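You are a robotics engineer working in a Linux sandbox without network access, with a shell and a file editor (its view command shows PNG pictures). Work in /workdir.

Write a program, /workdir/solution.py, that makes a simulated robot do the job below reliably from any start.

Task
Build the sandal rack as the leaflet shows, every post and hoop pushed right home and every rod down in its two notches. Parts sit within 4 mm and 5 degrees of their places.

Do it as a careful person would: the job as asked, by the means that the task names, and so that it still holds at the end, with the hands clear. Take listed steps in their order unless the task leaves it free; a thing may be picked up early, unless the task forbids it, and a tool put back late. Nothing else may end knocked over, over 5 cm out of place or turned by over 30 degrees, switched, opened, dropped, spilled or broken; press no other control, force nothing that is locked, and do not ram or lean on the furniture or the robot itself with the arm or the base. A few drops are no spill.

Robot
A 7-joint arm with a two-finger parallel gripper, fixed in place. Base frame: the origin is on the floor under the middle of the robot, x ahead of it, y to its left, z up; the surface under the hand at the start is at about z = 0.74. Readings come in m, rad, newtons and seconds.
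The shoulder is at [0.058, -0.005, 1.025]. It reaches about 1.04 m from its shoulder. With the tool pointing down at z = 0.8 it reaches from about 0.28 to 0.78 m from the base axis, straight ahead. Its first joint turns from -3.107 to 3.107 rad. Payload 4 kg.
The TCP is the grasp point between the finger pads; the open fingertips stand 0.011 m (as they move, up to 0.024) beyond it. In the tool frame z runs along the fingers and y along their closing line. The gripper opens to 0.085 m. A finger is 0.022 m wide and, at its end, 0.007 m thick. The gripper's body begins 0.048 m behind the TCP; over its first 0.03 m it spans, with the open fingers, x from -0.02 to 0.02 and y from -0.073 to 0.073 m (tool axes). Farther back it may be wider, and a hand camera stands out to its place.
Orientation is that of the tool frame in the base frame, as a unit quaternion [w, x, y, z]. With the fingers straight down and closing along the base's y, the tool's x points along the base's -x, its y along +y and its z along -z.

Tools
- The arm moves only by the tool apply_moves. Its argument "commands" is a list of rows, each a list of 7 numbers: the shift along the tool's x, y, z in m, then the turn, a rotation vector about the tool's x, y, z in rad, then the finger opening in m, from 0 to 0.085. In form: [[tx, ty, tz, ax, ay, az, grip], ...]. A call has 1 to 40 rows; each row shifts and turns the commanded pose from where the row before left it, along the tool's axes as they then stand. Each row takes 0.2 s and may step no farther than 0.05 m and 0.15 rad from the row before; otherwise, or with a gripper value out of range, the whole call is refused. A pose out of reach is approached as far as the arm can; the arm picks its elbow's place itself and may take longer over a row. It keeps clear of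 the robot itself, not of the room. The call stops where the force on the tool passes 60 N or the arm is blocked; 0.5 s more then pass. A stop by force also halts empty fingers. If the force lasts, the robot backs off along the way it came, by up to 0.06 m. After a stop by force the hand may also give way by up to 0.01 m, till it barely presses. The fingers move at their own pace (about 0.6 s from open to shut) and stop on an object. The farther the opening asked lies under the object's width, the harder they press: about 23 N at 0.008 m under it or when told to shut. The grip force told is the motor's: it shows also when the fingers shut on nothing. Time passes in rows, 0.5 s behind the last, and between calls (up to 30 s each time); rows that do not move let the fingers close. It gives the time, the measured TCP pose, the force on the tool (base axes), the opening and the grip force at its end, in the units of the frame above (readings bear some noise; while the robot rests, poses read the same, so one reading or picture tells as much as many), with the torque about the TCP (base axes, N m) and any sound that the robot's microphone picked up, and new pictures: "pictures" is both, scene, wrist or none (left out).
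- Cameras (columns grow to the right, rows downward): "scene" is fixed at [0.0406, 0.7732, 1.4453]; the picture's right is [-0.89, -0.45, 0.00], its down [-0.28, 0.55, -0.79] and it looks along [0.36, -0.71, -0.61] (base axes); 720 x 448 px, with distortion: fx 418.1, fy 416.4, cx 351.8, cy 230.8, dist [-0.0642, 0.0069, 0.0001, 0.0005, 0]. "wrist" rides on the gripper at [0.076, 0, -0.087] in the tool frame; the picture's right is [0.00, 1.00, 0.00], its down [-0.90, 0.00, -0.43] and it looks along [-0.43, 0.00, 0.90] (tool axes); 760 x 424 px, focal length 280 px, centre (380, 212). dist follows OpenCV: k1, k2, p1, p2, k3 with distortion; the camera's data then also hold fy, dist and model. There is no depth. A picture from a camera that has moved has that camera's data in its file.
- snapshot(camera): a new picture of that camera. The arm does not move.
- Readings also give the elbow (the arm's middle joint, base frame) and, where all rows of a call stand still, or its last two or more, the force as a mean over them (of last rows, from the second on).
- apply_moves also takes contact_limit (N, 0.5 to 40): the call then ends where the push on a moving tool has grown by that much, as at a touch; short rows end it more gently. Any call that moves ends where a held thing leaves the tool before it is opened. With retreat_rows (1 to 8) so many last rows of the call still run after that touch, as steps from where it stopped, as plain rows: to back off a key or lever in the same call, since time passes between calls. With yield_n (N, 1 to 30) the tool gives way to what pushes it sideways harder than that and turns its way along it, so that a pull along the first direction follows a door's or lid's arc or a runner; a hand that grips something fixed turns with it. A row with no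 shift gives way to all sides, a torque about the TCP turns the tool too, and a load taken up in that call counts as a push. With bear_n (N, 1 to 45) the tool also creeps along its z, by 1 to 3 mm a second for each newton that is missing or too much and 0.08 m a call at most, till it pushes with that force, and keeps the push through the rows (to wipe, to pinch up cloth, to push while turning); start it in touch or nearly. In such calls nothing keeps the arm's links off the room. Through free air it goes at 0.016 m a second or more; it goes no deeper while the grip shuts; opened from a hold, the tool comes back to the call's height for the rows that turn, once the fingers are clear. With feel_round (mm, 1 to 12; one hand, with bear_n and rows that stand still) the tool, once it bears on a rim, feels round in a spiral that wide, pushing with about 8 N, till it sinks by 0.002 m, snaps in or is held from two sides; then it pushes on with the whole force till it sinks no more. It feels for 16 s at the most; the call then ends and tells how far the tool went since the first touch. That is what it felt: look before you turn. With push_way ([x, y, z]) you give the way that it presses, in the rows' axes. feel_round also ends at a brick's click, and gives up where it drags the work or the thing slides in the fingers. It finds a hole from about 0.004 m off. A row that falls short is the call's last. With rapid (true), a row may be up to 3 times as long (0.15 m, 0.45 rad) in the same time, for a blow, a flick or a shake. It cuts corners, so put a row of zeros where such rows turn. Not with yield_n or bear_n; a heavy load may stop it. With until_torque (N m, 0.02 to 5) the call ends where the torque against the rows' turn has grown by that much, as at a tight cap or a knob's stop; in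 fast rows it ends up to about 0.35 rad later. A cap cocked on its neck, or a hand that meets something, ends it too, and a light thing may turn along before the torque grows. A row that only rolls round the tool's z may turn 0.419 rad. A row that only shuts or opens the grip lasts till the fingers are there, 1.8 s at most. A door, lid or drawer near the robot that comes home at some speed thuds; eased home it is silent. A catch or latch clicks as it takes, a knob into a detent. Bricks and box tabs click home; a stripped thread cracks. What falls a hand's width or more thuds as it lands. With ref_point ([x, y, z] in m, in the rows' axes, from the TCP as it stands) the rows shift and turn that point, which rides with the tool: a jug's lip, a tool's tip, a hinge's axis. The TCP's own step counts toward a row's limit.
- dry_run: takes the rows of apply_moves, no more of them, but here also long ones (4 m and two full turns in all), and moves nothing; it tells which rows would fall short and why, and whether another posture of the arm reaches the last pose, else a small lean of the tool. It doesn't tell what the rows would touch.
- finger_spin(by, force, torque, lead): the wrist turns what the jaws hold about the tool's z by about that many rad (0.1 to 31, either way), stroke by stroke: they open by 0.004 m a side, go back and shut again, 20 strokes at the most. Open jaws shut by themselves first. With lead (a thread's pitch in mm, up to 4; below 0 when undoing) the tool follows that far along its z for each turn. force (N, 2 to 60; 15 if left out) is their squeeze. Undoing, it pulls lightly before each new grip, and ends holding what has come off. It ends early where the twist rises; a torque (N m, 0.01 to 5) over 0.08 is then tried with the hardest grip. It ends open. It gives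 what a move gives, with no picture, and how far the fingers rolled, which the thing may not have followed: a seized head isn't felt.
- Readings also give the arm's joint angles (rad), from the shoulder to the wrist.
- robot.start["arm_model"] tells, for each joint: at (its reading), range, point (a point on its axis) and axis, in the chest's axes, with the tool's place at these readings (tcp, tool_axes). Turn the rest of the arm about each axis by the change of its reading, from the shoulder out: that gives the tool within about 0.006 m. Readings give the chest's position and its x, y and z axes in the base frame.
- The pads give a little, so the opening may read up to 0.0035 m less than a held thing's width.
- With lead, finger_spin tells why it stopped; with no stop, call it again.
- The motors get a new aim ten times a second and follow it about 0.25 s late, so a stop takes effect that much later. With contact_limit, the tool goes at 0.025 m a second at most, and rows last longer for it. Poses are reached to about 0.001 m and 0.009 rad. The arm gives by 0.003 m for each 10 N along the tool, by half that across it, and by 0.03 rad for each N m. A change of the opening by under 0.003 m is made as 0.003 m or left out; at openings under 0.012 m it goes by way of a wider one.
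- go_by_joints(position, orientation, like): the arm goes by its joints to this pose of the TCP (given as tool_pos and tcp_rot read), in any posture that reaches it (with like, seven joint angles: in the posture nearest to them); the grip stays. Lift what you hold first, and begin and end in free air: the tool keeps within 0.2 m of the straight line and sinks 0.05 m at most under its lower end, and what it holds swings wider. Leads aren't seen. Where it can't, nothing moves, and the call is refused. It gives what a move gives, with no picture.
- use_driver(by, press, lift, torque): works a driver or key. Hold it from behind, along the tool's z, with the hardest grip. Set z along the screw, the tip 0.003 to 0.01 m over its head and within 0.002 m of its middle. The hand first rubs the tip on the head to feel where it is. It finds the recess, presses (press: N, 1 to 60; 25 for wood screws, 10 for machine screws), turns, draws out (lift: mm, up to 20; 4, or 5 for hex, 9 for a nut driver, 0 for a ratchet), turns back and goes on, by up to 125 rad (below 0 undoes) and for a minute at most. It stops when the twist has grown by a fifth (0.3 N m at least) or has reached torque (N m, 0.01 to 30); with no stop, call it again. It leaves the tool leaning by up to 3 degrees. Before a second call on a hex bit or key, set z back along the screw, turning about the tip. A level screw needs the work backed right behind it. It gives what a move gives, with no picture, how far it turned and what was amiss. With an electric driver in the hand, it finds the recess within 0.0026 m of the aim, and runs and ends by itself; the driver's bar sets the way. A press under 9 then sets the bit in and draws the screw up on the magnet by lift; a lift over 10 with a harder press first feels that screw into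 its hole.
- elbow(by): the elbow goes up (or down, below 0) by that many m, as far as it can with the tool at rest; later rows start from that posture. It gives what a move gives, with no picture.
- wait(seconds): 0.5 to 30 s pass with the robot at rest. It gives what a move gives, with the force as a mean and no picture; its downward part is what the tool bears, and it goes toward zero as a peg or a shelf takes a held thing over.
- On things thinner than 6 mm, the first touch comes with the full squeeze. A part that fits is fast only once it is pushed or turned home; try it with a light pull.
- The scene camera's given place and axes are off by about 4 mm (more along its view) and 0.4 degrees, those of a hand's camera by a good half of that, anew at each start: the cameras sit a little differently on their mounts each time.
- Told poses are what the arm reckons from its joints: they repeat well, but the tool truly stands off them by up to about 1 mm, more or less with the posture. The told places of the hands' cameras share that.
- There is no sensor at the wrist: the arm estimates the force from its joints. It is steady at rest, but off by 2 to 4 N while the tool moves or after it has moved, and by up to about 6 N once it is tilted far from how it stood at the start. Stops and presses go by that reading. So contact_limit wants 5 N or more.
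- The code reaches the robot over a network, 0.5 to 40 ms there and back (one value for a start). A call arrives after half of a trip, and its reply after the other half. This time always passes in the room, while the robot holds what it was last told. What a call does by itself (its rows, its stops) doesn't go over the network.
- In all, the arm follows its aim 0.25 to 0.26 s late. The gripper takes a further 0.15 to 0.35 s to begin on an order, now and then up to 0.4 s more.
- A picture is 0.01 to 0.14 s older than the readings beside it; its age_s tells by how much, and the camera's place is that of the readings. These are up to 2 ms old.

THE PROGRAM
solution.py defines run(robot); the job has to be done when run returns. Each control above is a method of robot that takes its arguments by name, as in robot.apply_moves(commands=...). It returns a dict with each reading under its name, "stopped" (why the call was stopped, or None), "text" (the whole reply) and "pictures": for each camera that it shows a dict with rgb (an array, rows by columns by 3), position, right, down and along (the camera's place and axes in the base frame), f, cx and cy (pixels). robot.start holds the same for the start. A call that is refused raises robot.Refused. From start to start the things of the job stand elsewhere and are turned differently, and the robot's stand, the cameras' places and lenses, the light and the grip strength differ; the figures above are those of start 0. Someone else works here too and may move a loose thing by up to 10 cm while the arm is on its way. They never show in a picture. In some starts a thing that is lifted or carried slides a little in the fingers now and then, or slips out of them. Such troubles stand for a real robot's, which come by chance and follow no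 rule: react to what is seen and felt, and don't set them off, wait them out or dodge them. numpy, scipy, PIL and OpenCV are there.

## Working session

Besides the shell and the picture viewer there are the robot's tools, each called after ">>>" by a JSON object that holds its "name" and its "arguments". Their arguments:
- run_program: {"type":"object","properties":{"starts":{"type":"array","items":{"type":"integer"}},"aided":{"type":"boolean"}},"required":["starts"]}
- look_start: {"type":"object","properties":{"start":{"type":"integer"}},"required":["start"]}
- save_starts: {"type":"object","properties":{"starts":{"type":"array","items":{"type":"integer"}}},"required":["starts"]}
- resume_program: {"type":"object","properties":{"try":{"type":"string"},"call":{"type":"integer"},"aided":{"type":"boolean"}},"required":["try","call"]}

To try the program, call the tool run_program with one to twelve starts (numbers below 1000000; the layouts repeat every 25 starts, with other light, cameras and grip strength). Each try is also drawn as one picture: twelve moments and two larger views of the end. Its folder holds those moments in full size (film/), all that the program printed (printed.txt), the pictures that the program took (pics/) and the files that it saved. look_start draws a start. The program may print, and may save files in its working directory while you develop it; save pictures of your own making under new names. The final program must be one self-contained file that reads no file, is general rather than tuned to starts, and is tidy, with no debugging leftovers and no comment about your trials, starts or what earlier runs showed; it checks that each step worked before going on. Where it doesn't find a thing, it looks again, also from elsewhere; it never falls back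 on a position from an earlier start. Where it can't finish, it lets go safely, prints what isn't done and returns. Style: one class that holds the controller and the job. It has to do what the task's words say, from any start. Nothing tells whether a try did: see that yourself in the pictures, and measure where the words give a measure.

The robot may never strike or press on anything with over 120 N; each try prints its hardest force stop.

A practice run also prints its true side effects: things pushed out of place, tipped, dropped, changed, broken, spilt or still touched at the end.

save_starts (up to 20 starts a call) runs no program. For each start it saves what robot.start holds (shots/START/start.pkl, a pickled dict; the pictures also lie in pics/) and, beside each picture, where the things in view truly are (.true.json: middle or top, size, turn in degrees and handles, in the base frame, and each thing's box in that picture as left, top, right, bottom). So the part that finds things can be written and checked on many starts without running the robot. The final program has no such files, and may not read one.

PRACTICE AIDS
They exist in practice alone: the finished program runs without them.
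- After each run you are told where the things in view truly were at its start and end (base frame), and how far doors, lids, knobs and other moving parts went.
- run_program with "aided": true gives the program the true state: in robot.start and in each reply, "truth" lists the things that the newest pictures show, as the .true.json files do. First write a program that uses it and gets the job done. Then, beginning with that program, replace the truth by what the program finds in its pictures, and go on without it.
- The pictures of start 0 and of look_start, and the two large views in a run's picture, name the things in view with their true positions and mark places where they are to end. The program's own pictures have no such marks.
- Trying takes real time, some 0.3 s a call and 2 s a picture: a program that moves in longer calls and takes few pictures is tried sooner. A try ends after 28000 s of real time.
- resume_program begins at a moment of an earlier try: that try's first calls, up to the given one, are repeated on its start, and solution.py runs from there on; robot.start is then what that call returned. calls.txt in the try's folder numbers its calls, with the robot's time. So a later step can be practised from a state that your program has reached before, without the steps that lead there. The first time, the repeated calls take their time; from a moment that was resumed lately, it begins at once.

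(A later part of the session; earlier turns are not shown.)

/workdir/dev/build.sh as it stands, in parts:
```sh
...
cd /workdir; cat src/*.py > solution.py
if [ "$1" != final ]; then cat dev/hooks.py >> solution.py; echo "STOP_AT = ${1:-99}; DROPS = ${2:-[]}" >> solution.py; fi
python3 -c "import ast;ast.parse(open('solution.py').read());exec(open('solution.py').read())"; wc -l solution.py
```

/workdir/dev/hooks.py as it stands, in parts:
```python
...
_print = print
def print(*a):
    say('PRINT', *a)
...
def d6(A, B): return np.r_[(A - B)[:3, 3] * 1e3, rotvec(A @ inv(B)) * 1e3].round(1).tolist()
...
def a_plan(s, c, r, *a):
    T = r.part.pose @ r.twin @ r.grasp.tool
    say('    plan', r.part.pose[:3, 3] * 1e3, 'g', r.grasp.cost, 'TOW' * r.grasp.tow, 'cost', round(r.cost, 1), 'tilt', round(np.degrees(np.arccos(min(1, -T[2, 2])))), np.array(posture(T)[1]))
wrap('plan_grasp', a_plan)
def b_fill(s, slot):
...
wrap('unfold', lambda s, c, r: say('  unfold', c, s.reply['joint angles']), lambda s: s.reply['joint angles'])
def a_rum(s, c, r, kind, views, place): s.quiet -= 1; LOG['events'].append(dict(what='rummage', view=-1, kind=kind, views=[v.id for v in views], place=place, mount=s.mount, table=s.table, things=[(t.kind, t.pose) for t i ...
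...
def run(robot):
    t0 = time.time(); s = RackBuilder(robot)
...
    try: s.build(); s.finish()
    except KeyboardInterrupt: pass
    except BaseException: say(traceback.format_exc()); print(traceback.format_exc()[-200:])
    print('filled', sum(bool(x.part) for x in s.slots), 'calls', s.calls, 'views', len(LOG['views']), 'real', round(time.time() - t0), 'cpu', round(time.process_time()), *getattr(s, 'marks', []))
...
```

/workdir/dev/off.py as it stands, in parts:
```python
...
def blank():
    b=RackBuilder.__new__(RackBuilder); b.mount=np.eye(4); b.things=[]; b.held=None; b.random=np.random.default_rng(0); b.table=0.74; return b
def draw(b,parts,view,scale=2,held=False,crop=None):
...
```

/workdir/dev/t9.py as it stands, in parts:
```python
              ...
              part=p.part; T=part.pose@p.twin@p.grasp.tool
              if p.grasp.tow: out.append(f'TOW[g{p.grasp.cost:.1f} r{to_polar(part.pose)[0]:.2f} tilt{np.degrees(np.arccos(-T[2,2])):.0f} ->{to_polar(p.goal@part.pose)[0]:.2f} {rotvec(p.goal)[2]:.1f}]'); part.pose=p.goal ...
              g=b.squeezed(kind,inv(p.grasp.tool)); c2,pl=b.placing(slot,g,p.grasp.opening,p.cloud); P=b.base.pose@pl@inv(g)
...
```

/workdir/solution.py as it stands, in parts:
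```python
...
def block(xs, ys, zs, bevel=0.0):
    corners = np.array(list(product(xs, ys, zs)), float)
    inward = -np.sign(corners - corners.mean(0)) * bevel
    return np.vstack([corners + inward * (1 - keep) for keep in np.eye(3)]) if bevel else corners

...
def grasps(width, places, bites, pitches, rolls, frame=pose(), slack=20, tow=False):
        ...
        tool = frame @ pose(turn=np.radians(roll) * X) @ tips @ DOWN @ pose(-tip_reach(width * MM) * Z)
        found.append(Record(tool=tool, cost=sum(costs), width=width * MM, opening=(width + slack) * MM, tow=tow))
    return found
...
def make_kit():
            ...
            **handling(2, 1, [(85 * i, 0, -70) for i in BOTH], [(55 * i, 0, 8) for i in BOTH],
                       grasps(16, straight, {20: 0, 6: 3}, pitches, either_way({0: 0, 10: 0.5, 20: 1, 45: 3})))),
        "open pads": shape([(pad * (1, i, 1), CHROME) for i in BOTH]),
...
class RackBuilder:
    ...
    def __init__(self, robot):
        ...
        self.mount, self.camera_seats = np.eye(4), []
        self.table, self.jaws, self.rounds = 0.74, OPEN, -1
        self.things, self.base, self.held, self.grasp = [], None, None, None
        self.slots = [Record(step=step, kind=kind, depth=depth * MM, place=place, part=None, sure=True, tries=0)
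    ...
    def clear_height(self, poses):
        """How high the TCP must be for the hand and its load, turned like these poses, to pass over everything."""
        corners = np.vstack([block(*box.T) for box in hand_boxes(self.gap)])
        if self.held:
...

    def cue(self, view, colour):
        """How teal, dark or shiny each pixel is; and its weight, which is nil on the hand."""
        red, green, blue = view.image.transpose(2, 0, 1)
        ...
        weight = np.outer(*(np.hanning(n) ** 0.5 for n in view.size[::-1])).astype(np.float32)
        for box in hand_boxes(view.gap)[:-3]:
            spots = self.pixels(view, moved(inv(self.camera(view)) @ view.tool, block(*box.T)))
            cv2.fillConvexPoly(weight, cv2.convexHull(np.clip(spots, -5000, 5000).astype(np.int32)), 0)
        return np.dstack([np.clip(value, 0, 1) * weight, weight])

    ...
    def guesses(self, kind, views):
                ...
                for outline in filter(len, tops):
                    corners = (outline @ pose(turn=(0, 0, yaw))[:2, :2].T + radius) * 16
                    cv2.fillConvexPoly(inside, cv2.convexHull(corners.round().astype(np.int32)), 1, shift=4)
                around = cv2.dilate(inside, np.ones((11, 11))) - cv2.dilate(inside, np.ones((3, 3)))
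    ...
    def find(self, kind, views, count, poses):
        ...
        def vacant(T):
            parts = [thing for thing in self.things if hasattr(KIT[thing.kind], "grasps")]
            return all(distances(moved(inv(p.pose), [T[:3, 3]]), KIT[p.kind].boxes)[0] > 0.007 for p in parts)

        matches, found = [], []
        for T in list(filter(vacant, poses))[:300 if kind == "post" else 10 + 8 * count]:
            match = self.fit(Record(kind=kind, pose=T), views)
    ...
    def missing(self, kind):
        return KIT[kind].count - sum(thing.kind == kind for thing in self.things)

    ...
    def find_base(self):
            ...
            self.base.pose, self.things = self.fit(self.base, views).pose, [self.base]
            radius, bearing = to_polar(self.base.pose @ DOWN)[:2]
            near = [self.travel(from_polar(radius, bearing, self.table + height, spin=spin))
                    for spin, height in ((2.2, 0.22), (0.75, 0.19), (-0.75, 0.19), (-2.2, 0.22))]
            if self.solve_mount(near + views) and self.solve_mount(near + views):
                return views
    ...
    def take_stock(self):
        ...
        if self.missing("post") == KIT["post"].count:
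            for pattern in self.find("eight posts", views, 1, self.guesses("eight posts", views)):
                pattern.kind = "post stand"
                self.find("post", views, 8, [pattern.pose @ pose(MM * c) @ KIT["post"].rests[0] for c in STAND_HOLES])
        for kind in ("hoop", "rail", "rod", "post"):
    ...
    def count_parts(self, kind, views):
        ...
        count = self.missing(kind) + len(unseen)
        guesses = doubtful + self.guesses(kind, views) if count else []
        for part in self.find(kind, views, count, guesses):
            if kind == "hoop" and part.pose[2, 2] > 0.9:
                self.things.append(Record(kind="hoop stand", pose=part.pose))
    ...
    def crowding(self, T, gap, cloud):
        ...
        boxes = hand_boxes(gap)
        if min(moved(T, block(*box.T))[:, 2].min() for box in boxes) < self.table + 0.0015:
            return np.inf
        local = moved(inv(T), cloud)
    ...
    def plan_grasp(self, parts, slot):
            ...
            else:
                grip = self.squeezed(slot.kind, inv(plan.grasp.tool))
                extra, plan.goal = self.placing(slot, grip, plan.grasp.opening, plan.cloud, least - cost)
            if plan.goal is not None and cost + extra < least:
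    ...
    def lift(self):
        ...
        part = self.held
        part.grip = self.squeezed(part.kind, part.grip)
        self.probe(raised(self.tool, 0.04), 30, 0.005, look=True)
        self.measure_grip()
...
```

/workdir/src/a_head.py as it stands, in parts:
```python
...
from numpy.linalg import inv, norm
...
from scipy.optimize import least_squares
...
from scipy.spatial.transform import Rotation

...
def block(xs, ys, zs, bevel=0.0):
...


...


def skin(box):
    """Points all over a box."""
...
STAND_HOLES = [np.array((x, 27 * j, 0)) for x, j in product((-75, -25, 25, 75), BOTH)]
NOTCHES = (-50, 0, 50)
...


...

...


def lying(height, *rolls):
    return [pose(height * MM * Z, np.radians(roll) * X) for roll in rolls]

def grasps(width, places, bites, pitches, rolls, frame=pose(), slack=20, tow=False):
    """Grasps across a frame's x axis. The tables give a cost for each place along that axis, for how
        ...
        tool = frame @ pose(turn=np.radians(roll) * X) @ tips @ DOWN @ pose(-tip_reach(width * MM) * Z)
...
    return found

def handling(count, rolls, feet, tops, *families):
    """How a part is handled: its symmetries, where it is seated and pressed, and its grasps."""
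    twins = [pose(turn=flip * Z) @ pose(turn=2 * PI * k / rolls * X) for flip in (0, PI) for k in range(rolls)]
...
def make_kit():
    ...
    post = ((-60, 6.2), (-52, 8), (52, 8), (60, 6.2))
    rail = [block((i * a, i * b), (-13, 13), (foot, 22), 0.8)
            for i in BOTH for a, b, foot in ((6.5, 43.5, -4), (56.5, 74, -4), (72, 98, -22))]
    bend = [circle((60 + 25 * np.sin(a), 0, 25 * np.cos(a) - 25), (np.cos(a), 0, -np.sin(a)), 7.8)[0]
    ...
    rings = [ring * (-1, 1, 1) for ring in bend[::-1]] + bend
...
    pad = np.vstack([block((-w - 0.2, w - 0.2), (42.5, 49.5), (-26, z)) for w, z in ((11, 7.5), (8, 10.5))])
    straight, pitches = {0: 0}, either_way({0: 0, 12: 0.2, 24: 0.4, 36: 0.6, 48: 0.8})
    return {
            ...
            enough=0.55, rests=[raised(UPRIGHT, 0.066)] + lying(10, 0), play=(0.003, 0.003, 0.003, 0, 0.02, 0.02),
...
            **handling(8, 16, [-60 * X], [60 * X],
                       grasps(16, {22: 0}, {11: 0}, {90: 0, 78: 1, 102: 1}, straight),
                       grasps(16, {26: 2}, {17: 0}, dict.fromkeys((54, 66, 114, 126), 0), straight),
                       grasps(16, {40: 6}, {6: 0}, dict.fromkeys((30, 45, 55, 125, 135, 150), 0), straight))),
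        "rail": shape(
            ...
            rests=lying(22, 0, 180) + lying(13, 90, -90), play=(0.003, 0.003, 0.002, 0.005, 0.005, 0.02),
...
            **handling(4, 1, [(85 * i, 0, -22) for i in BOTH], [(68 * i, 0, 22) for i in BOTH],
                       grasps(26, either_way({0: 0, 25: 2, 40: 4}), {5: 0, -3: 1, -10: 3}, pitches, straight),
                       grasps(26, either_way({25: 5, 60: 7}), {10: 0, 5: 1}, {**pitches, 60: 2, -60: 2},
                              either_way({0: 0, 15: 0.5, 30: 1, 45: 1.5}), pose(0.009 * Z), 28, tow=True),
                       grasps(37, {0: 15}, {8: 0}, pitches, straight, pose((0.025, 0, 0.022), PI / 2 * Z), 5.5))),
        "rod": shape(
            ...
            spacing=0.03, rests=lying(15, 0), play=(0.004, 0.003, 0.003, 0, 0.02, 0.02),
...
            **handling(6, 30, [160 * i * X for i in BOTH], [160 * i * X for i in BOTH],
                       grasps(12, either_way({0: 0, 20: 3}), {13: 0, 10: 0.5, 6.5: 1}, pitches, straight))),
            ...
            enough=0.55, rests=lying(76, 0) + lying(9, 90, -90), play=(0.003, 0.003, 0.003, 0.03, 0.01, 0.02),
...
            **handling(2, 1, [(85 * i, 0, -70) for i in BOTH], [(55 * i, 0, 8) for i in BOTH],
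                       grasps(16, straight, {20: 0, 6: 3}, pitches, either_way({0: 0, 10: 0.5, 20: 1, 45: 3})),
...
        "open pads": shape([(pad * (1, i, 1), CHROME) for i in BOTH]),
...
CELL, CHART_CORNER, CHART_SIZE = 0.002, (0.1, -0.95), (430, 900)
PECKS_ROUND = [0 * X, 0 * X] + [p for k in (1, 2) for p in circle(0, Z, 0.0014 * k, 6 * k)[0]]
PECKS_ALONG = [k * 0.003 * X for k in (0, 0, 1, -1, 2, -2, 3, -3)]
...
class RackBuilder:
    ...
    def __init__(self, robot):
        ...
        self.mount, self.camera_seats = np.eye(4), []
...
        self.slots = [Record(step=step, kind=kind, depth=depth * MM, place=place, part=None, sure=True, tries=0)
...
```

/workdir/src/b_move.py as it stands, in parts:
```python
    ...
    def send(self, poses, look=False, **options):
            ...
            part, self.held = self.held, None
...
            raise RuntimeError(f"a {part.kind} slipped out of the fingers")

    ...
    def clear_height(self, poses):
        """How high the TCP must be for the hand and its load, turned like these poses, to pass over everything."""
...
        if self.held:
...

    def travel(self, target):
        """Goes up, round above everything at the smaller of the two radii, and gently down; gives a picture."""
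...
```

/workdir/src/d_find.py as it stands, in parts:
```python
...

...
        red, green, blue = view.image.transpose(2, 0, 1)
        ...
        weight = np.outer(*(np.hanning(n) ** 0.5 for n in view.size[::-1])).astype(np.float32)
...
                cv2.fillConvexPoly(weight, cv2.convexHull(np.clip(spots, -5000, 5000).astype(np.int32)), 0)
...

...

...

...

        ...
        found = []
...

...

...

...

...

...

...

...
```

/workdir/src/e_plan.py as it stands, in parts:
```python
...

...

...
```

View /workdir/pics/a.png

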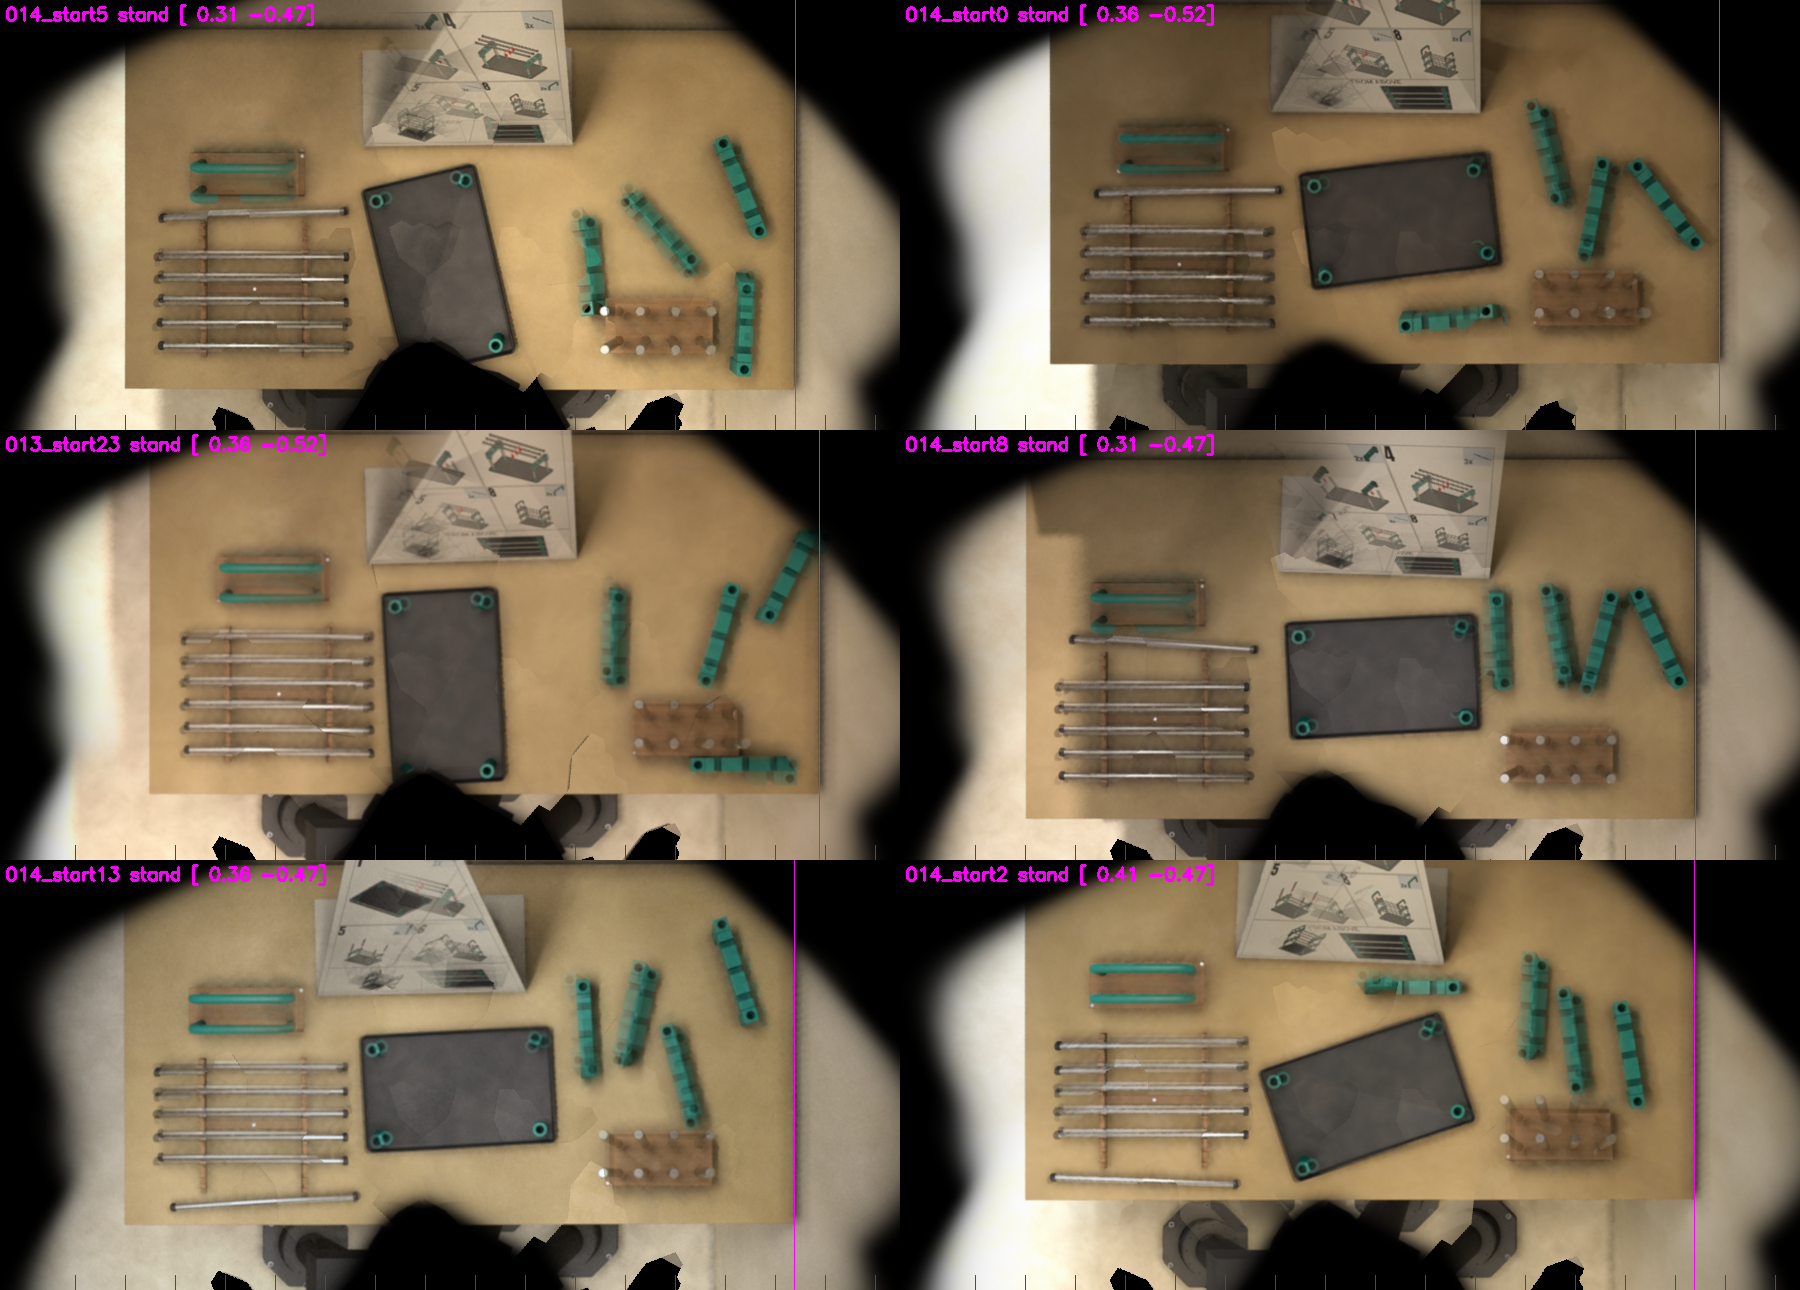

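```bash
cd /workdir/dev; cat > tt.py <<'E'
from ed import *
# wall
sub(A,'self.table, self.jaws, self.rounds = 0.74, OPEN, -1','self.table, self.wall, self.jaws, self.rounds = 0.74, -np.inf, OPEN, -1')
sub(A,'NOTCHES = (-50, 0, 50)\n','NOTCHES = (-50, 0, 50)\nSTAND_TO_WALL = 280\n')
sub(D,'''                pattern.kind = "post stand"
''','''                pattern.kind, self.wall = "post stand", pattern.pose[1, 3] - STAND_TO_WALL * MM
''')
sub(E,'''        if min(moved(T, block(*box.T))[:, 2].min() for box in boxes) < self.table + 0.0015:
''','''        if (moved(T, corners(boxes))[:, 1:] < (self.wall + 0.005, self.table + 0.0015)).any():
''')
sub(A,'''def skin(box):''','''def corners(boxes):
    return np.vstack([block(*box.T) for box in boxes])


def skin(box):''')
sub(A,'''    corners = np.array(list(product(xs, ys, zs)), float)
    inward = -np.sign(corners - corners.mean(0)) * bevel
    return np.vstack([corners + inward * (1 - keep) for keep in np.eye(3)]) if bevel else corners''','''    points = np.array(list(product(xs, ys, zs)), float)
    inward = -np.sign(points - points.mean(0)) * bevel
    return np.vstack([points + inward * (1 - keep) for keep in np.eye(3)]) if bevel else points''')
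between(B,'        corners = np.vstack([block','    def travel(','''        points = corners(hand_boxes(self.gap))
        if self.held:
            points = np.vstack([points, moved(self.held.grip, KIT[self.held.kind].skin)])
        return self.skyline() + 0.04 - min((points @ T[2, :3]).min() for T in poses)

''')
sub(D,'''                    corners = (outline @ pose(turn=(0, 0, yaw))[:2, :2].T + radius) * 16
                    cv2.fillConvexPoly(inside, cv2.convexHull(corners.round()''','''                    turned = (outline @ pose(turn=(0, 0, yaw))[:2, :2].T + radius) * 16
                    cv2.fillConvexPoly(inside, cv2.convexHull(turned.round()''')
sub(E,'''                if room < 0.02 or np.isinf(''','''                if moved(motion @ part.pose, form.skin)[:, 1].min() < self.wall + 0.005:
                    break
                if room < 0.02 or np.isinf(''')
# tow
between(F,'    def tow(','    def lift(','''    def tow(self, motion):
        """Draws the held part along just above the table, and sets it down level even if the pads have turned it."""
        part = self.held
        part.pose = motion @ part.pose
        self.move([raised(self.tool, 0.015)])
        self.probe(raised(part.pose @ inv(part.grip), 0.015), 10, 0.005)
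        if self.gap < self.grasp.width + 0.003:
            part.grip = self.squeezed(part.kind, part.grip, Y)
            self.probe(raised(part.pose @ inv(part.grip), 0.015), 10, 0.005)
        self.probe(raised(self.tool, -0.025), 5)
        self.let_go()
        part.views = [self.view]
        part.pose = self.fit(part, part.views, (0.004, 0.004, 0.003, 0.05, 0.02, 0.04)).pose

''')
between(E,'    def squeezed(',None,'''    def squeezed(kind, grip, grasp):
        """How a part sits in the tool frame once the flat pads have centred and straightened it."""
        grip = pose(-(grip @ grasp.tool)[1, 3] * Y) @ grip
        axis = (grip @ grasp.frame)[:3, 1 if kind == "rail" else 0]
        straight = axis * Y if kind == "rail" else axis * (1, 0, 1)
        return pose(turn=swing(axis, straight)) @ grip
''')
sub(F,'self.squeezed(part.kind, part.grip, Y)','self.squeezed(part.kind, part.grip, self.grasp)')
sub(F,'self.squeezed(part.kind, part.grip)\n','self.squeezed(part.kind, part.grip, self.grasp)\n')
sub(E,'''                grip = self.squeezed(slot.kind, inv(plan.grasp.tool))
                extra, plan.goal = self.placing(slot, grip, plan.grasp.opening, plan.cloud, least - cost)''','''                extra, plan.goal = self.placing(slot, inv(plan.grasp.tool), plan.grasp.opening, plan.cloud, least - cost)''')
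sub(A,'''        found.append(Record(tool=tool, cost=sum(costs), width=width * MM, opening=(width + slack) * MM, tow=tow))''','''        found.append(Record(tool=tool, frame=frame, cost=sum(costs), tow=tow,
                            width=width * MM, opening=(width + slack) * MM))''')
# hoop leg grasps, cores
sub(A,'either_way({0: 0, 10: 0.5, 20: 1, 45: 3})))),','''either_way({0: 0, 10: 0.5, 20: 1, 45: 3})),
                       *(grasps(16, {-38: 6}, {6: 0}, dict.fromkeys((35, 45, 55), 0), straight, leg) for leg in legs))),''')
sub(A,'''    pad = np.vstack(''','''    legs = [pose(85 * MM * X) @ UPRIGHT @ pose(turn=i * PI / 2 * X) for i in BOTH]
    pad = np.vstack(''')
sub(A,'''def handling(count, rolls, feet, tops, *families):
    """How a part is handled: its symmetries, where it is seated and pressed, and its grasps."""''','''def handling(count, rolls, spine, tops, *families):
    """How a part is handled: its symmetries, its spine from foot to foot, where it is pressed, and its grasps."""''')
sub(A,'''def handling(count, rolls, spine, tops, *families):
    """How a part is handled: its symmetries, its spine from foot to foot, where it is pressed, and its grasps."""''','''def handling(count, rolls, feet, tops, *families):
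    """How a part is handled: its symmetries, where it is seated and pressed, and its grasps."""''')
sub(A,'''def lying(''','''def spine(*joints):
    """Points along a chain of straight lines in the x-z plane, about a centimetre apart."""
    joints = np.insert(joints, 1, 0, axis=1)
    return np.vstack([np.linspace(a, b, int(norm(b - a) / 10) + 1) for a, b in zip(joints, joints[1:])]) * MM


def lying(''')
sub(A,'''            **handling(8, 16,''','''            core=spine((-55, 0), (55, 0)),
            **handling(8, 16,''')
sub(A,'''            **handling(4, 1,''','''            core=spine((-88, -16), (-88, 9), (88, 9), (88, -16)),
            **handling(4, 1,''')
sub(A,'''            **handling(6, 30,''','''            core=spine((-172, 0), (172, 0)),
            **handling(6, 30,''')
sub(A,'''            **handling(2, 1,''','''            core=spine((-85, -65), (-85, -17), (-68, 0), (68, 0), (85, -17), (85, -65)),
            **handling(2, 1,''')
# hunt
sub(D,'''    def cue(self, view, colour):
        """How teal, dark or shiny each pixel is; and its weight, which is nil on the hand."""''','''    def cue(self, view, colour, without=()):
        """How teal, dark or shiny each pixel is; and its weight, which is nil on the hand and on the given parts."""''')
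sub(D,'''        for box in hand_boxes(view.gap)[:-3]:
            spots = self.pixels(view, moved(inv(self.camera(view)) @ view.tool, block(*box.T)))
            cv2.fillConvexPoly(weight, cv2.convexHull(np.clip(spots, -5000, 5000).astype(np.int32)), 0)
''','''        for where, boxes in [(view.tool, hand_boxes(view.gap)[:-3])] + [(p.pose, KIT[p.kind].boxes) for p in without]:
            for spots in self.pixels(view, moved(inv(self.camera(view)) @ where, corners(boxes))).reshape(-1, 8, 2):
                cv2.fillConvexPoly(weight, cv2.convexHull(np.clip(spots, -5000, 5000).astype(np.int32)), 0)
''')
sub(D,'''    def find(self, kind, views, count, poses):''','''    def rummage(self, kind, views, place):
        """Poses in any position round a place that suit a part, for one that has fallen onto other things."""
        form, cell = KIT[kind], 2 * CELL
        cues = [self.cue(view, form.solids[0][1], self.parts()) for view in views]
        low = np.maximum((place[:2] - 0.33 - CHART_CORNER) / CELL, 0).astype(int)
        origin, (column, row) = np.r_[CHART_CORNER + CELL * low, self.table], low
        layers = [self.chart(views, cues, height)[row:row + 330:2, column:column + 330:2].T
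                  for height in np.arange(self.table, self.skyline() + 0.06, cell)]
        volume = np.pad(np.dstack(layers)[1:-1, 1:-1, 1:-1] ** 2, 1)

        def scores(field, turns, middles):
            cells = (turns.as_matrix() @ form.core.T + (middles - origin)[:, :, None]) / cell
            return map_coordinates(field, cells.transpose(1, 0, 2), order=1, cval=-0.2).mean(1)

        odds, count, best = volume.ravel().astype(float) ** 2 + 1e-12, 150000, np.arange(300)
        anchors = np.unravel_index(self.random.choice(odds.size, count, p=odds / odds.sum()), volume.shape)
        angles = self.random.uniform(-1, 1, (count, 3)) ** (1, 3, 1) * (PI, PI / 2, PI)
        turns = Rotation.from_euler("xyz", angles)
        middles = origin + cell * np.transpose(anchors) - turns.apply(self.random.choice(form.core, count))
        for size in (0.008, 0.005, 0.003, 0.0015):
            field = gaussian_filter(volume, 0.7 * size / cell)
            if len(middles) > len(best):
                pick = np.argsort(-scores(field, turns, middles))[best]
                turns, middles = turns[pick], middles[pick]
            for _ in range(8):
                steps, pick = self.random.normal(size=(len(best), 40, 6)) * size, best.repeat(40)
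                steps = (steps * np.linspace(0, 1.5, 40)[:, None]).reshape(-1, 6)
                turns = turns[pick] * Rotation.from_rotvec(steps[:, 3:] * (30, 8, 8))
                middles = middles[pick] + turns.apply(steps[:, :3] * (2, 1, 1))
                pick = 40 * best + scores(field, turns, middles).reshape(-1, 40).argmax(1)
                turns, middles = turns[pick], middles[pick]
        found = []
        for k in np.argsort(-scores(field, turns, middles)):
            T = pose(middles[k], turns[k].as_rotvec())
            if all(cdist(moved(T, form.core), moved(other, form.core)).min(1).max() > 0.008 for other in found):
                found.append(T)
        play = (0.004, 0.003, 0.003, 0.1 * bool(form.play[3]), 0.04, 0.04)
        return [self.fit(Record(kind=kind, pose=T), views, play).pose for T in found[:25]]

    def find(self, kind, views, count, poses):''')
sub(A,'from scipy.optimize import least_squares\n','from scipy.ndimage import gaussian_filter, map_coordinates\nfrom scipy.optimize import least_squares\nfrom scipy.spatial.distance import cdist\n')
sub(D,'''            parts = [thing for thing in self.things if hasattr(KIT[thing.kind], "grasps")]
''','')
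sub(D,'> 0.007 for p in parts)','> 0.007 for p in self.parts())')
sub(D,'''    def loose(self, kind):''','''    def parts(self):
        return [thing for thing in self.things if hasattr(KIT[thing.kind], "grasps")]

    def loose(self, kind):''')
sub(D,'''        return KIT[kind].count - sum(thing.kind == kind for thing in self.things)''','''        return KIT[kind].count - sum(thing.kind == kind for thing in self.things + [self.held] if thing)''')
sub(D,'[:300 if kind == "post" else 10 + 8 * count]','[:200 if kind == "post" else 40 + 3 * count]')
sub(D,'self.guesses("eight posts", views))','self.guesses("eight posts", views)[:18])')
sub(D,'''            radius, bearing = to_polar(self.base.pose @ DOWN)[:2]
            near = [self.travel(from_polar(radius, bearing, self.table + height, spin=spin))
                    for spin, height in ((2.2, 0.22), (0.75, 0.19), (-0.75, 0.19), (-2.2, 0.22))]
''','''            near = self.look_at(self.base.pose[:3, 3], self.table + 0.19)
''')
sub(D,'''    def find_base(self):''','''    def look_at(self, place, height):
        """Pictures of a place from four sides."""
        radius, bearing = to_polar(pose(place) @ DOWN)[:2]
        return [self.travel(from_polar(max(radius, 0.33), bearing, height + lift, spin=spin))
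                for spin, lift in ((2.2, 0.03), (0.75, 0), (-0.75, 0), (-2.2, 0.03))]

    def find_base(self):''')
sub(D,'''                doubtful.append(part.pose)
                self.forget(part)
''','''                doubtful.append(part.pose)
                self.last_seen[kind] = part.pose[:3, 3]
                self.forget(part)
''')
sub(D,'''        guesses = doubtful + self.guesses(kind, views) if count else []
        for part in self.find(kind, views, count, guesses):
''','''        if not count:
            return
        if self.missing(kind) and kind in self.last_seen and not self.held:
            views = views + self.look_at(self.last_seen[kind], self.skyline() + 0.1)
            doubtful += self.rummage(kind, views, self.last_seen[kind])
        for part in self.find(kind, views, count, doubtful + self.guesses(kind, views)):
''')
sub(A,'self.things, self.base, self.held, self.grasp = [], None, None, None','self.things, self.last_seen = [], {}\n        self.base, self.held, self.grasp = None, None, None')
sub(B,'''            self.things.append(part)
            raise RuntimeError(f"a {part.kind} slipped''','''            self.last_seen[part.kind] = self.tool[:3, 3]
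            raise RuntimeError(f"a {part.kind} slipped''')
# hooks
sub(H,"def run(robot):",'''def a_rum(s, c, r, kind, views, place): s.quiet -= 1; LOG['events'].append(dict(what='rummage', view=-1, kind=kind, views=[v.id for v in views], place=place, mount=s.mount, table=s.table, things=[(t.kind, t.pose) for t in s.things]))
wrap('rummage', a_rum, hush)
_send = RackBuilder.send
def dropping_send(s, poses, look=False, **k):
    """Test of the recovery: let go of the part somewhere on the way to the rack."""
    i = [not x.part for x in s.slots].index(True) if s.held else -1
    if i in s.drops and len(poses) > 12 and not k:
        s.drops.remove(i); n = int(s.dice.integers(3, len(poses)))
        held, s.held = s.held, None
        steps = [inv(a) @ b for a, b in zip([s.tool] + poses, poses)][:n + 2]
        rows = [[*t[:3, 3].tolist(), *rotvec(t).tolist(), 0.05 if j >= n else 0.] for j, t in enumerate(steps)] + [[0] * 6 + [.05]]
        for j in range(0, len(rows), 40): s.read(s.robot.apply_moves(commands=rows[j:j + 40]))
        say('  DROP', i, n, len(poses), s.tool[:3, 3] * 1e3); s.held = held
        s.read(s.robot.apply_moves(commands=[[0] * 7])); return _send(s, [s.tool])
    return _send(s, poses, look, **k)
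RackBuilder.send = dropping_send
def run(robot):''')
sub(H,"    try: s.build(); s.finish()","    s.dice = np.random.default_rng(int(robot.start['pictures']['wrist']['rgb'].sum())); s.drops = [int(s.dice.choice(g)) for g in DROPS]\n    try: s.build(); s.finish()")
sub(H,"print(traceback.format_exc()[-500:])","print(traceback.format_exc()[-200:])")
sub(H,"def print(*a): say('PRINT', *a); _print(*a)","def print(*a):\n    say('PRINT', *a)\n    if not str(a[0]).startswith('Not done') and OUT.count(OUT[-1]) < 3: _print(*a)")
sub('dev/build.sh','echo "STOP_AT = ${1:-99}"','echo "STOP_AT = ${1:-99}; DROPS = ${2:-[]}"')
E
python3 tt.py; cat > t22.py <<'E'
from lg import *
for run,kind,n0,place in (('014_start16','post',38,(.5735,.0166,1.0)),('013_start16','rail',None,(.6,0,1)),('013_start0','rod',58,(.375,.278,.95))):
    L=load(run)
    ns=[n for n,f in enumerate(L['fits']) if f['kind']=='hoop' and len(f['views'])==8]; b,p,V,F=state(L,ns[0]); b.things.append(p)
    b.things=[t for t in b.things if t.kind!=kind or b.fit(t,V).share>0.6 or kind=='post' and b.fit(t,V).evidence>-10]
    if kind=='rod': b.forget(min((t for t in b.things if t.kind=='rod'),key=lambda t:abs(t.pose[0,3]-.37)))
    t=time.time(); P=b.rummage(kind,V,np.array(place)); print(run,F['views'],sum(x.kind==kind for x in b.things),round(time.time()-t))
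    R=[(i,b.fit(Record(kind=kind,pose=T),V)) for i,T in enumerate(P)]
    for i,m in sorted(R,key=lambda r:-r[1].share)[:4]: print('  ',i,m.pose[:3,3]*1e3,m.pose[2,:3],round(m.share,2),m.hits)
    print([ (t['centre'],t['tilt']) for v in F['views'] for t in L['views'][v]['truth'] if t['name'].endswith(kind) and t['tilt']>3][:1])
E
python3 t22.py
```

```text
014_start16 [38, 39, 40, 41, 42, 43, 44, 45] 7 4
   15 [865.12 -69.72 852.95] [-0.85 -0.2   0.49] 0.65 68
   0 [593.99  43.5  759.36] [-0.08  0.35  0.93] 0.61 96
   1 [593.4   43.26 758.68] [ 0.05  0.22 -0.97] 0.59 93
   10 [789.09 198.31 862.66] [-0.84  0.36 -0.42] 0.52 61
[([0.595, 0.043, 0.759], 84)]
013_start16 [116, 117, 118, 119, 120, 121, 122, 123] 2 7
   0 [492.59 182.52 761.7 ] [ 0.01 -0.   -1.  ] 0.86 870
   3 [492.61 182.53 761.71] [ 0. -0. -1.] 0.86 869
   6 [492.64 182.46 761.7 ] [ 0.    0.01 -1.  ] 0.86 869
   8 [492.68 182.37 761.78] [-0.   -0.02 -1.  ] 0.86 871
[]
013_start0 [58, 59, 60, 61, 62, 63, 64, 65] 5 6
   0 [361.45 288.74 757.29] [-0.    0.88 -0.47] 0.79 271
   1 [361.46 288.73 757.27] [-0.   -0.96  0.27] 0.77 265
   2 [361.31 287.9  756.63] [0.   0.25 0.97] 0.75 258
   3 [364.03 287.35 763.74] [-0.03 -0.73 -0.68] 0.69 239
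[([0.318, 0.29, 0.758], 11)]
```

```bash
cd /workdir/dev && cat > tt.py <<'E'
from ed import *
between(E,'        grip = pose(-(grip @ grasp.tool)',None,'''        frame = grip @ grasp.frame
        axis, middle = frame[:3, 1 if kind == "rail" else 0], frame[:3, 3]
        straight = axis * Y if kind == "rail" else axis * (1, 0, 1)
        return pose(middle * (1, 0, 1), swing(axis, straight)) @ pose(-middle) @ grip
''')
sub(A,'frame=frame, cost','frame=frame @ pose(along * MM * X), cost')
sub(D,'for T in found[:25]]','for T in found[:12]]')
sub('dev/off.py','b.table=0.74;','b.table=0.74; b.wall=-9; b.last_seen={};')
sub('dev/t9.py',"    out=[];","    b.wall=max(t.pose[1,3] for t in b.things if t.kind=='post')-.075-.28\n    out=[];")
E
python3 tt.py; python3 t9.py | grep "FAIL\|g15\|TOW" | sed 's/post\[[^]]*\]//g'; ./build.sh 99 "[[0,1,2,3,99,99],[4,5,13,14,99],[6,7,8,15,16,17],[18,19]]"
```

```text
1292 solution.py
Traceback (most recent call last):
  File "/workdir/dev/t9.py", line 25, in <module>
    g=b.squeezed(kind,inv(p.grasp.tool)); c2,pl=b.placing(slot,g,p.grasp.opening,p.cloud); P=b.base.pose@pl@inv(g)
TypeError: RackBuilder.squeezed() missing 1 required positional argument: 'grasp'
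```

```bash
cd /workdir/dev && sed -i 's/g=b.squeezed(kind,inv(p.grasp.tool))/g=b.squeezed(kind,inv(p.grasp.tool),p.grasp); assert abs(g-inv(p.grasp.tool)).max()<1e-6/' t9.py; python3 t9.py | grep "FAIL\|g15\|TOW" | sed 's/post\[[^]]*\]//g'; cat > t23.py <<'E'
from off import *
rng=np.random.default_rng(0)
for kind,rest,upto in (('post',1,0),('post',1,3),('rail',2,1),('rail',2,4),('hoop',1,6)):
  res=[]
  for k in range(30):
    b=blank(); b.base=Record(kind='base',pose=pose((.48,-.08,.74),(0,0,PI/2*(k%4>0)))); b.things=[b.base]
    for kk,d,pl in STEPS[:upto]: b.things+=[Record(kind=kk,pose=b.base.pose@p) for p in pl]
    part=Record(kind=kind,failures=0,pose=pose((rng.uniform(.3,.6),rng.uniform(.22,.4)*(1 if kind=='hoop' else -1)-(kind!='hoop')*.12,.74),(0,0,rng.uniform(-PI,PI)))@KIT[kind].rests[rest]); b.things.append(part)
    kk,d,pl=STEPS[upto]; slot=Record(kind=kind,depth=d*MM,place=pl[rng.integers(len(pl))])
    try: p=b.plan_grasp([part],slot); res.append(f'{p.grasp.cost:.0f}'+'T'*p.grasp.tow)
    except RuntimeError: res.append('X')
  print(kind,upto,*res)
E
python3 t23.py
```

```text
0 5s TOW[g6.0 r0.83 tilt30 ->0.69 -0.9]
1 4s TOW[g6.0 r0.81 tilt30 ->0.65 -0.8]
5 4s TOW[g6.0 r0.81 tilt30 ->0.65 -0.8]
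7 6s TOW[g6.0 r0.82 tilt30 ->0.71 -0.7]
8 7s TOW[g6.0 r0.82 tilt30 ->0.67 -0.9] rail[g2.6 s3.4 c7.0 p2.0 tilt36]
9 5s TOW[g6.0 r0.79 tilt30 ->0.67 0.7]
11 4s TOW[g6.2 r0.87 tilt32 ->0.73 -0.9]
13 4s TOW[g6.4 r0.90 tilt38 ->0.72 -0.9]
15 6s TOW[g5.7 r0.78 tilt19 ->0.67 0.7]
19 6s   rail[g0.6 s2.2 c0.0 p1.8 tilt36] TOW[g6.1 r0.90 tilt39 ->0.64 1.3]
post 0 6 X 6 6 X 6 6 6 6 6 X X X 6 6 6 6 6 6 6 6 6 6 6 6 6 X 6 6 6
post 3 X 6 X X 6 X 6 X X X X 6 6 6 6 X 6 X X X 6 6 6 6 6 6 6 6 6 X
rail 1 X 16 X X X X 16 16 X X 16 16 X X 16 16 16 X 16 16 16 16 X 16 X 16 X X X X
rail 4 16 X X 16 16 X 16 X X X X 16 X 16 16 X X 16 X X X X X 16 16 X X X 16 16
hoop 6 6 6 6 6 X 6 6 X 6 6 X 6 6 X 6 6 X 6 6 6 X 6 X 6 6 6 6 X X X
```

```bash
cd /workdir/dev && sed -i "s/    except RuntimeError: res.append('X')/    except RuntimeError:\n        cl=b.obstacles(but=part); G=[g for g in KIT[kind].grasps if not g.tow]; A=[g for g in G for t in KIT[kind].twins if np.isfinite(b.strain(part.pose@t@g.tool,.14))]; B=[g for g in G for t in KIT[kind].twins if np.isfinite(b.strain(part.pose@t@g.tool,.14)) and np.isfinite(b.crowding(part.pose@t@g.tool,g.opening,cl))]; C=[g for g in B for t in KIT[kind].twins if np.isfinite(b.strain(b.base.pose@slot.place@t@g.tool,.06))]; res.append('place-crowd' if C else 'place-strain' if B else 'pick-crowd' if A else 'pick-strain')/; s/print(kind,upto,\*res)/print(kind,upto,{r:res.count(r) for r in res})/" t23.py; python3 t23.py
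```

```text
post 0 {'6': 24, 'pick-crowd': 6}
post 3 {'pick-crowd': 12, '6': 17, 'place-strain': 1}
rail 1 {'pick-strain': 16, '16': 14}
rail 4 {'16': 12, 'pick-strain': 14, 'pick-crowd': 3, 'place-strain': 1}
hoop 6 {'6': 20, 'place-strain': 2, 'pick-crowd': 7, 'pick-strain': 1}
```

```bash
cd /workdir/dev && cp -r ../src /tmp/src_tow && cat > tt.py <<'E'
from ed import *
between(A,'def grasps(','    found = []','''def grasps(width, places, bites, pitches, rolls, frame=pose(), slack=20, rough=False):
    """Grasps across a frame's x axis. The tables give a cost for each place along that axis, for how
    far the fingertips go past it, and for the hand's pitch along it and its roll round it.
    A rough grasp is only good for laying a part down elsewhere."""
''')
sub(A,'tow=tow,','rough=rough,')
between(A,'                       grasps(26, either_way({25: 5, 60: 7})','                       grasps(37,','''                       grasps(26, either_way({25: 2, 60: 4}), {10: 0, 5: 1}, {**pitches, 60: 2, -60: 2},
                              either_way({0: 0, 15: 0.5, 30: 1, 40: 2, 90: 0}), pose(0.009 * Z), 28, rough=True),
                       grasps(26, {0: 6}, {13: 0}, pitches, straight, foot, rough=True),
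''')
sub(A,'grasps(37, {0: 15}','grasps(37, {0: 12}')
sub(A,'''    pad = np.vstack(''','''    foot = pose((0.085, 0, -0.022), PI / 2 * Z) @ DOWN
    pad = np.vstack(''')
sub(A,'''block((i * a, i * b), (-13, 13), (foot, 22), 0.8)
            for i in BOTH for a, b, foot in''','''block((i * a, i * b), (-13, 13), (low, 22), 0.8)
            for i in BOTH for a, b, low in''')
sub(A,'''grasps(16, {40: 6}, {6: 0}, dict.fromkeys((30, 45, 55, 125, 135, 150), 0), straight))),''','''grasps(16, {40: 6}, shallow, dict.fromkeys((30, 45, 55, 125, 135, 150), 0), straight),
                       grasps(16, either_way({0: 3, 30: 4}), shallow, pitches, straight, rough=True))),''')
sub(A,'''either_way({0: 0, 10: 0.5, 20: 1, 45: 3})),
                       *(grasps(16, {-38: 6}, {6: 0},''','''either_way({0: 0, 10: 0.5, 20: 1, 45: 3})),
                       grasps(16, {0: 3}, shallow, pitches, either_way({70: 0, 90: 0, 110: 0, 150: 0}), rough=True),
                       *(grasps(16, {-38: 6}, shallow,''')
sub(A,'''    straight, pitches = {0: 0}, either_way''','''    straight, shallow = {0: 0}, {6: 0, 4.5: 1}
    pitches = either_way''')
sub(A,'STAND_TO_WALL = 280\n','')
sub(A,'PECKS_ROUND =','''# The post stand is screwed to the bench. From it: the way to the wall, and the bare top (x, y, any turn).
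STAND_TO_WALL, BARE_TOP = -0.28, ((-0.03, -0.12, -PI), (0.25, 0.52, PI))
PECKS_ROUND =''')
sub(A,'self.table, self.wall, self.jaws, self.rounds = 0.74, -np.inf, OPEN, -1','self.table, self.jaws, self.rounds = 0.74, OPEN, -1')
sub(A,'self.base, self.held, self.grasp = None, None, None','self.base, self.stand, self.held, self.grasp = None, None, None, None')
sub(D,'pattern.kind, self.wall = "post stand", pattern.pose[1, 3] - STAND_TO_WALL * MM','pattern.kind, self.stand = "post stand", pattern.pose[:2, 3]')
sub(D,'if self.missing("post") == KIT["post"].count:','if self.stand is None:')
sub(D,'''        for kind in ("hoop", "rail", "rod", "post"):''','''        if self.stand is None:
            raise RuntimeError("the posts were not found")
        for kind in ("hoop", "rail", "rod", "post"):''')
sub(E,'(self.wall + 0.005, self.table','(self.stand[1] + STAND_TO_WALL + 0.005, self.table')
between(E,'    def towing(','    @staticmethod\n    def squeezed','''    def plan_grasp(self, parts, slot, bound=np.inf, rough=False):
        """Of all grasps on these parts, the easiest one both to take and to bring to the slot."""
        options = []
        for part in parts:
            cloud = self.obstacles(but=part)
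            for twin, grasp in product(KIT[part.kind].twins, KIT[part.kind].grasps):
                if grasp.cost < bound and (rough or not grasp.rough):
                    cost = grasp.cost + 3 * part.failures + self.strain(part.pose @ twin @ grasp.tool, 0.14)
                    options.append(Record(cost=cost, part=part, twin=twin, grasp=grasp, cloud=cloud, interim=rough))
        best = Record(cost=bound, part=None)
        for plan in sorted(options, key=lambda option: option.cost):
            if plan.cost >= best.cost:
                break
            grasp = plan.grasp
            plan.cost += self.crowding(plan.part.pose @ plan.twin @ grasp.tool, grasp.opening, plan.cloud)
            if plan.cost < best.cost:
                cost, plan.place = self.placing(slot, inv(grasp.tool), grasp.opening, plan.cloud, best.cost - plan.cost)
                if plan.place is not None:
                    best, plan.cost = plan, plan.cost + cost
        return best

    def free_spots(self, kind):
        """Poses in which a part could lie on the bare table, with room round it."""
        form, others, spots = KIT[kind], KDTree(self.obstacles()[:, :2]), []
        for *place, yaw in self.random.uniform(*BARE_TOP, (3000, 3)):
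            rest = self.random.choice([rest for rest in form.rests if rest[2, 3] < 0.03])
            T = pose((*(self.stand + place), self.table), yaw * Z) @ rest
            spots.append((min(others.query(moved(T, form.core)[:, :2])[0].min(), 0.06), T))
        return [T for room, T in sorted(spots, key=lambda spot: -spot[0]) if room > 0.025][:80]

    def plan(self, parts, slot):
        """Plans to fit a part at once or, where that is too awkward, first to lay it down in a better place."""
        best = self.plan_grasp(parts, slot)
        for spot in self.free_spots(slot.kind) if best.cost > 8 else ():
            onward = self.plan_grasp([Record(kind=slot.kind, pose=spot, failures=0)], slot, best.cost - 5)
            first = onward.part and self.plan_grasp(
                parts, Record(kind=slot.kind, depth=0.03, place=inv(self.base.pose) @ spot),
                best.cost - onward.cost - 3, rough=True)
            if first and first.part:
                best, first.cost = first, first.cost + onward.cost + 3
        if not best.part:
            raise RuntimeError(f"no {slot.kind} lies where it can be taken")
        return best

''')
sub(A,'from scipy.spatial.distance','from scipy.spatial import KDTree\nfrom scipy.spatial.distance')
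sub(F,'plan = self.plan_grasp(in_the_way','plan = self.plan(in_the_way')
sub(F,'or draws one nearer that lies too far out','or moves one that lies awkwardly to a better place')
sub(F,'''        if self.grasp.tow:
            self.tow(plan.goal)
        else:
            self.lift()
''','''        self.lift()
        if plan.interim:
            part.pose = self.base.pose @ plan.place
            self.put_back()
            part.views = self.look_at(part.pose[:3, 3], self.skyline() + 0.07)
            part.pose = self.fit(part, part.views).pose
''')
between(F,'    def tow(','    def lift(','')
sub(F,'''        part.grip = self.squeezed(part.kind, part.grip, self.grasp)
        self.probe(raised(self.tool, 0.04), 30, 0.005, look=True)
''','''        self.probe(raised(self.tool, 0.04), 30, 0.005, look=True)
        square = self.square_up()
''')
sub(F,'if abs(self.gap - self.grasp.width) > 0.004 or match.share < 0.5 - 0.1 * part.failures:','if not self.grasp.rough and (not square or match.share < 0.5 - 0.1 * part.failures):')
sub(F,'''        """Sets the held part down where it came from."""
        part = self.held
        self.travel(raised(part.pose @ inv(part.grip), 0.07))
''','''        """Sets the held part down in its place on the table."""
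        part = self.held
        self.travel(raised(part.pose @ inv(part.grip), 0.07))
        self.square_up()
''')
between(E,'\n    @staticmethod\n    def squeezed',None,'')
sub(F,'''    def measure_grip(self):''','''    def square_up(self):
        """If the opening shows that the flat pads have centred and straightened the held part, takes that in."""
        if abs(self.gap - self.grasp.width) > 0.0035:
            return False
        part, frame = self.held, self.held.grip @ self.grasp.frame
        axis, middle = frame[:3, 1 if part.kind == "rail" else 0], frame[:3, 3]
        straight = axis * Y if part.kind == "rail" else axis * (1, 0, 1)
        part.grip = pose(middle * (1, 0, 1), swing(axis, straight)) @ pose(-middle) @ part.grip
        return True

    def measure_grip(self):''')
sub(H,"'TOW' * r.grasp.tow,","'RELAY' * r.interim, r.grasp.width,")
sub(H,"wrap('plan_grasp', a_plan)","wrap('plan', a_plan)")
sub('dev/off.py','b.wall=-9;','b.stand=np.array((.36,-.47));')
sub('dev/t9.py',"b.wall=max(t.pose[1,3] for t in b.things if t.kind=='post')-.075-.28","b.stand=np.max([t.pose[:2,3] for t in b.things if t.kind=='post'],0)-(.027,.075); b.things[-1].pose[:2,3]=b.stand")
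between('dev/t9.py',"              if p.grasp.tow:","              break\n","""              if p.interim: D=b.base.pose@p.place; out.append(f'RELAY[g{p.grasp.cost:.1f} {p.cost:.1f} r{to_polar(part.pose)[0]:.2f} tilt{np.degrees(np.arccos(-T[2,2])):.0f} ->{D[:2,3]}]'); part.pose=D; continue
              if p.cost>6: out.append(f'{kind}[g{p.grasp.cost:.1f} {p.cost:.1f} tilt{np.degrees(np.arccos(-T[2,2])):.0f}]')
""")
sub('dev/t9.py','b.plan_grasp','b.plan')
between('dev/t23.py',"    try: p=",None,'''    r=''; t0=time.time()
    try:
        for _ in range(4):
            p=b.plan([part],slot); r+=f'{p.grasp.cost:.0f}'+'>'*p.interim
            if not p.interim: break
            part.pose=b.base.pose@p.place
    except RuntimeError: r+='X'
    res.append(r)
  print(kind,rest,upto,{r:res.count(r) for r in res},round(time.time()-t0),flush=True)
''')
sub('dev/t23.py',"('hoop',1,6))","('rail',1,4),('hoop',1,6))")
sub('dev/t23.py',"range(30)","range(16)")
E
python3 tt.py; (timeout 560 python3 t9.py > /tmp/a.txt 2>&1 & timeout 560 python3 t23.py; wait; grep "\[\|rror" /tmp/a.txt)
```

```text
post 1 0 {'6': 11, '3>6': 5} 1
post 1 3 {'6': 13, '3>6': 3} 1
rail 2 1 {'2>13': 8, '13': 5, 'X': 1, '13>0': 2} 2
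rail 2 4 {'13': 3, '2>13': 13} 8
rail 1 4 {'7>13': 15, 'X': 1} 5
hoop 1 6 {'6': 12, '3>6': 4} 1
0 4s RELAY[g3.0 8.8 r0.83 tilt30 ->[ 0.34 -0.28]]
1 5s RELAY[g3.0 8.1 r0.81 tilt30 ->[ 0.44 -0.4 ]]
2 3s rail[g2.6 7.1 tilt36]
5 5s RELAY[g3.0 8.3 r0.81 tilt30 ->[ 0.51 -0.43]]
7 5s RELAY[g2.9 8.2 r0.82 tilt28 ->[ 0.5  -0.19]]
8 8s RELAY[g2.5 6.8 r0.59 tilt15 ->[ 0.44 -0.52]] RELAY[g3.0 8.2 r0.82 tilt30 ->[ 0.49 -0.47]]
9 5s RELAY[g3.0 8.4 r0.79 tilt30 ->[ 0.52 -0.44]]
11 4s RELAY[g3.2 9.0 r0.87 tilt32 ->[ 0.44 -0.5 ]]
12 3s rail[g0.8 6.7 tilt48]
13 5s RELAY[g3.4 10.5 r0.90 tilt38 ->[ 0.52 -0.44]]
15 4s RELAY[g2.7 7.2 r0.78 tilt19 ->[ 0.53 -0.4 ]]
16 5s post[g2.0 7.2 tilt54] post[g2.0 7.7 tilt54] post[g2.0 7.7 tilt54]
19 6s post[g2.0 7.3 tilt54] post[g2.0 7.7 tilt54] rail[g4.6 8.7 tilt36]
23 6s post[g2.0 8.3 tilt54] post[g2.0 8.3 tilt54] rail[g0.8 7.0 tilt48]
```

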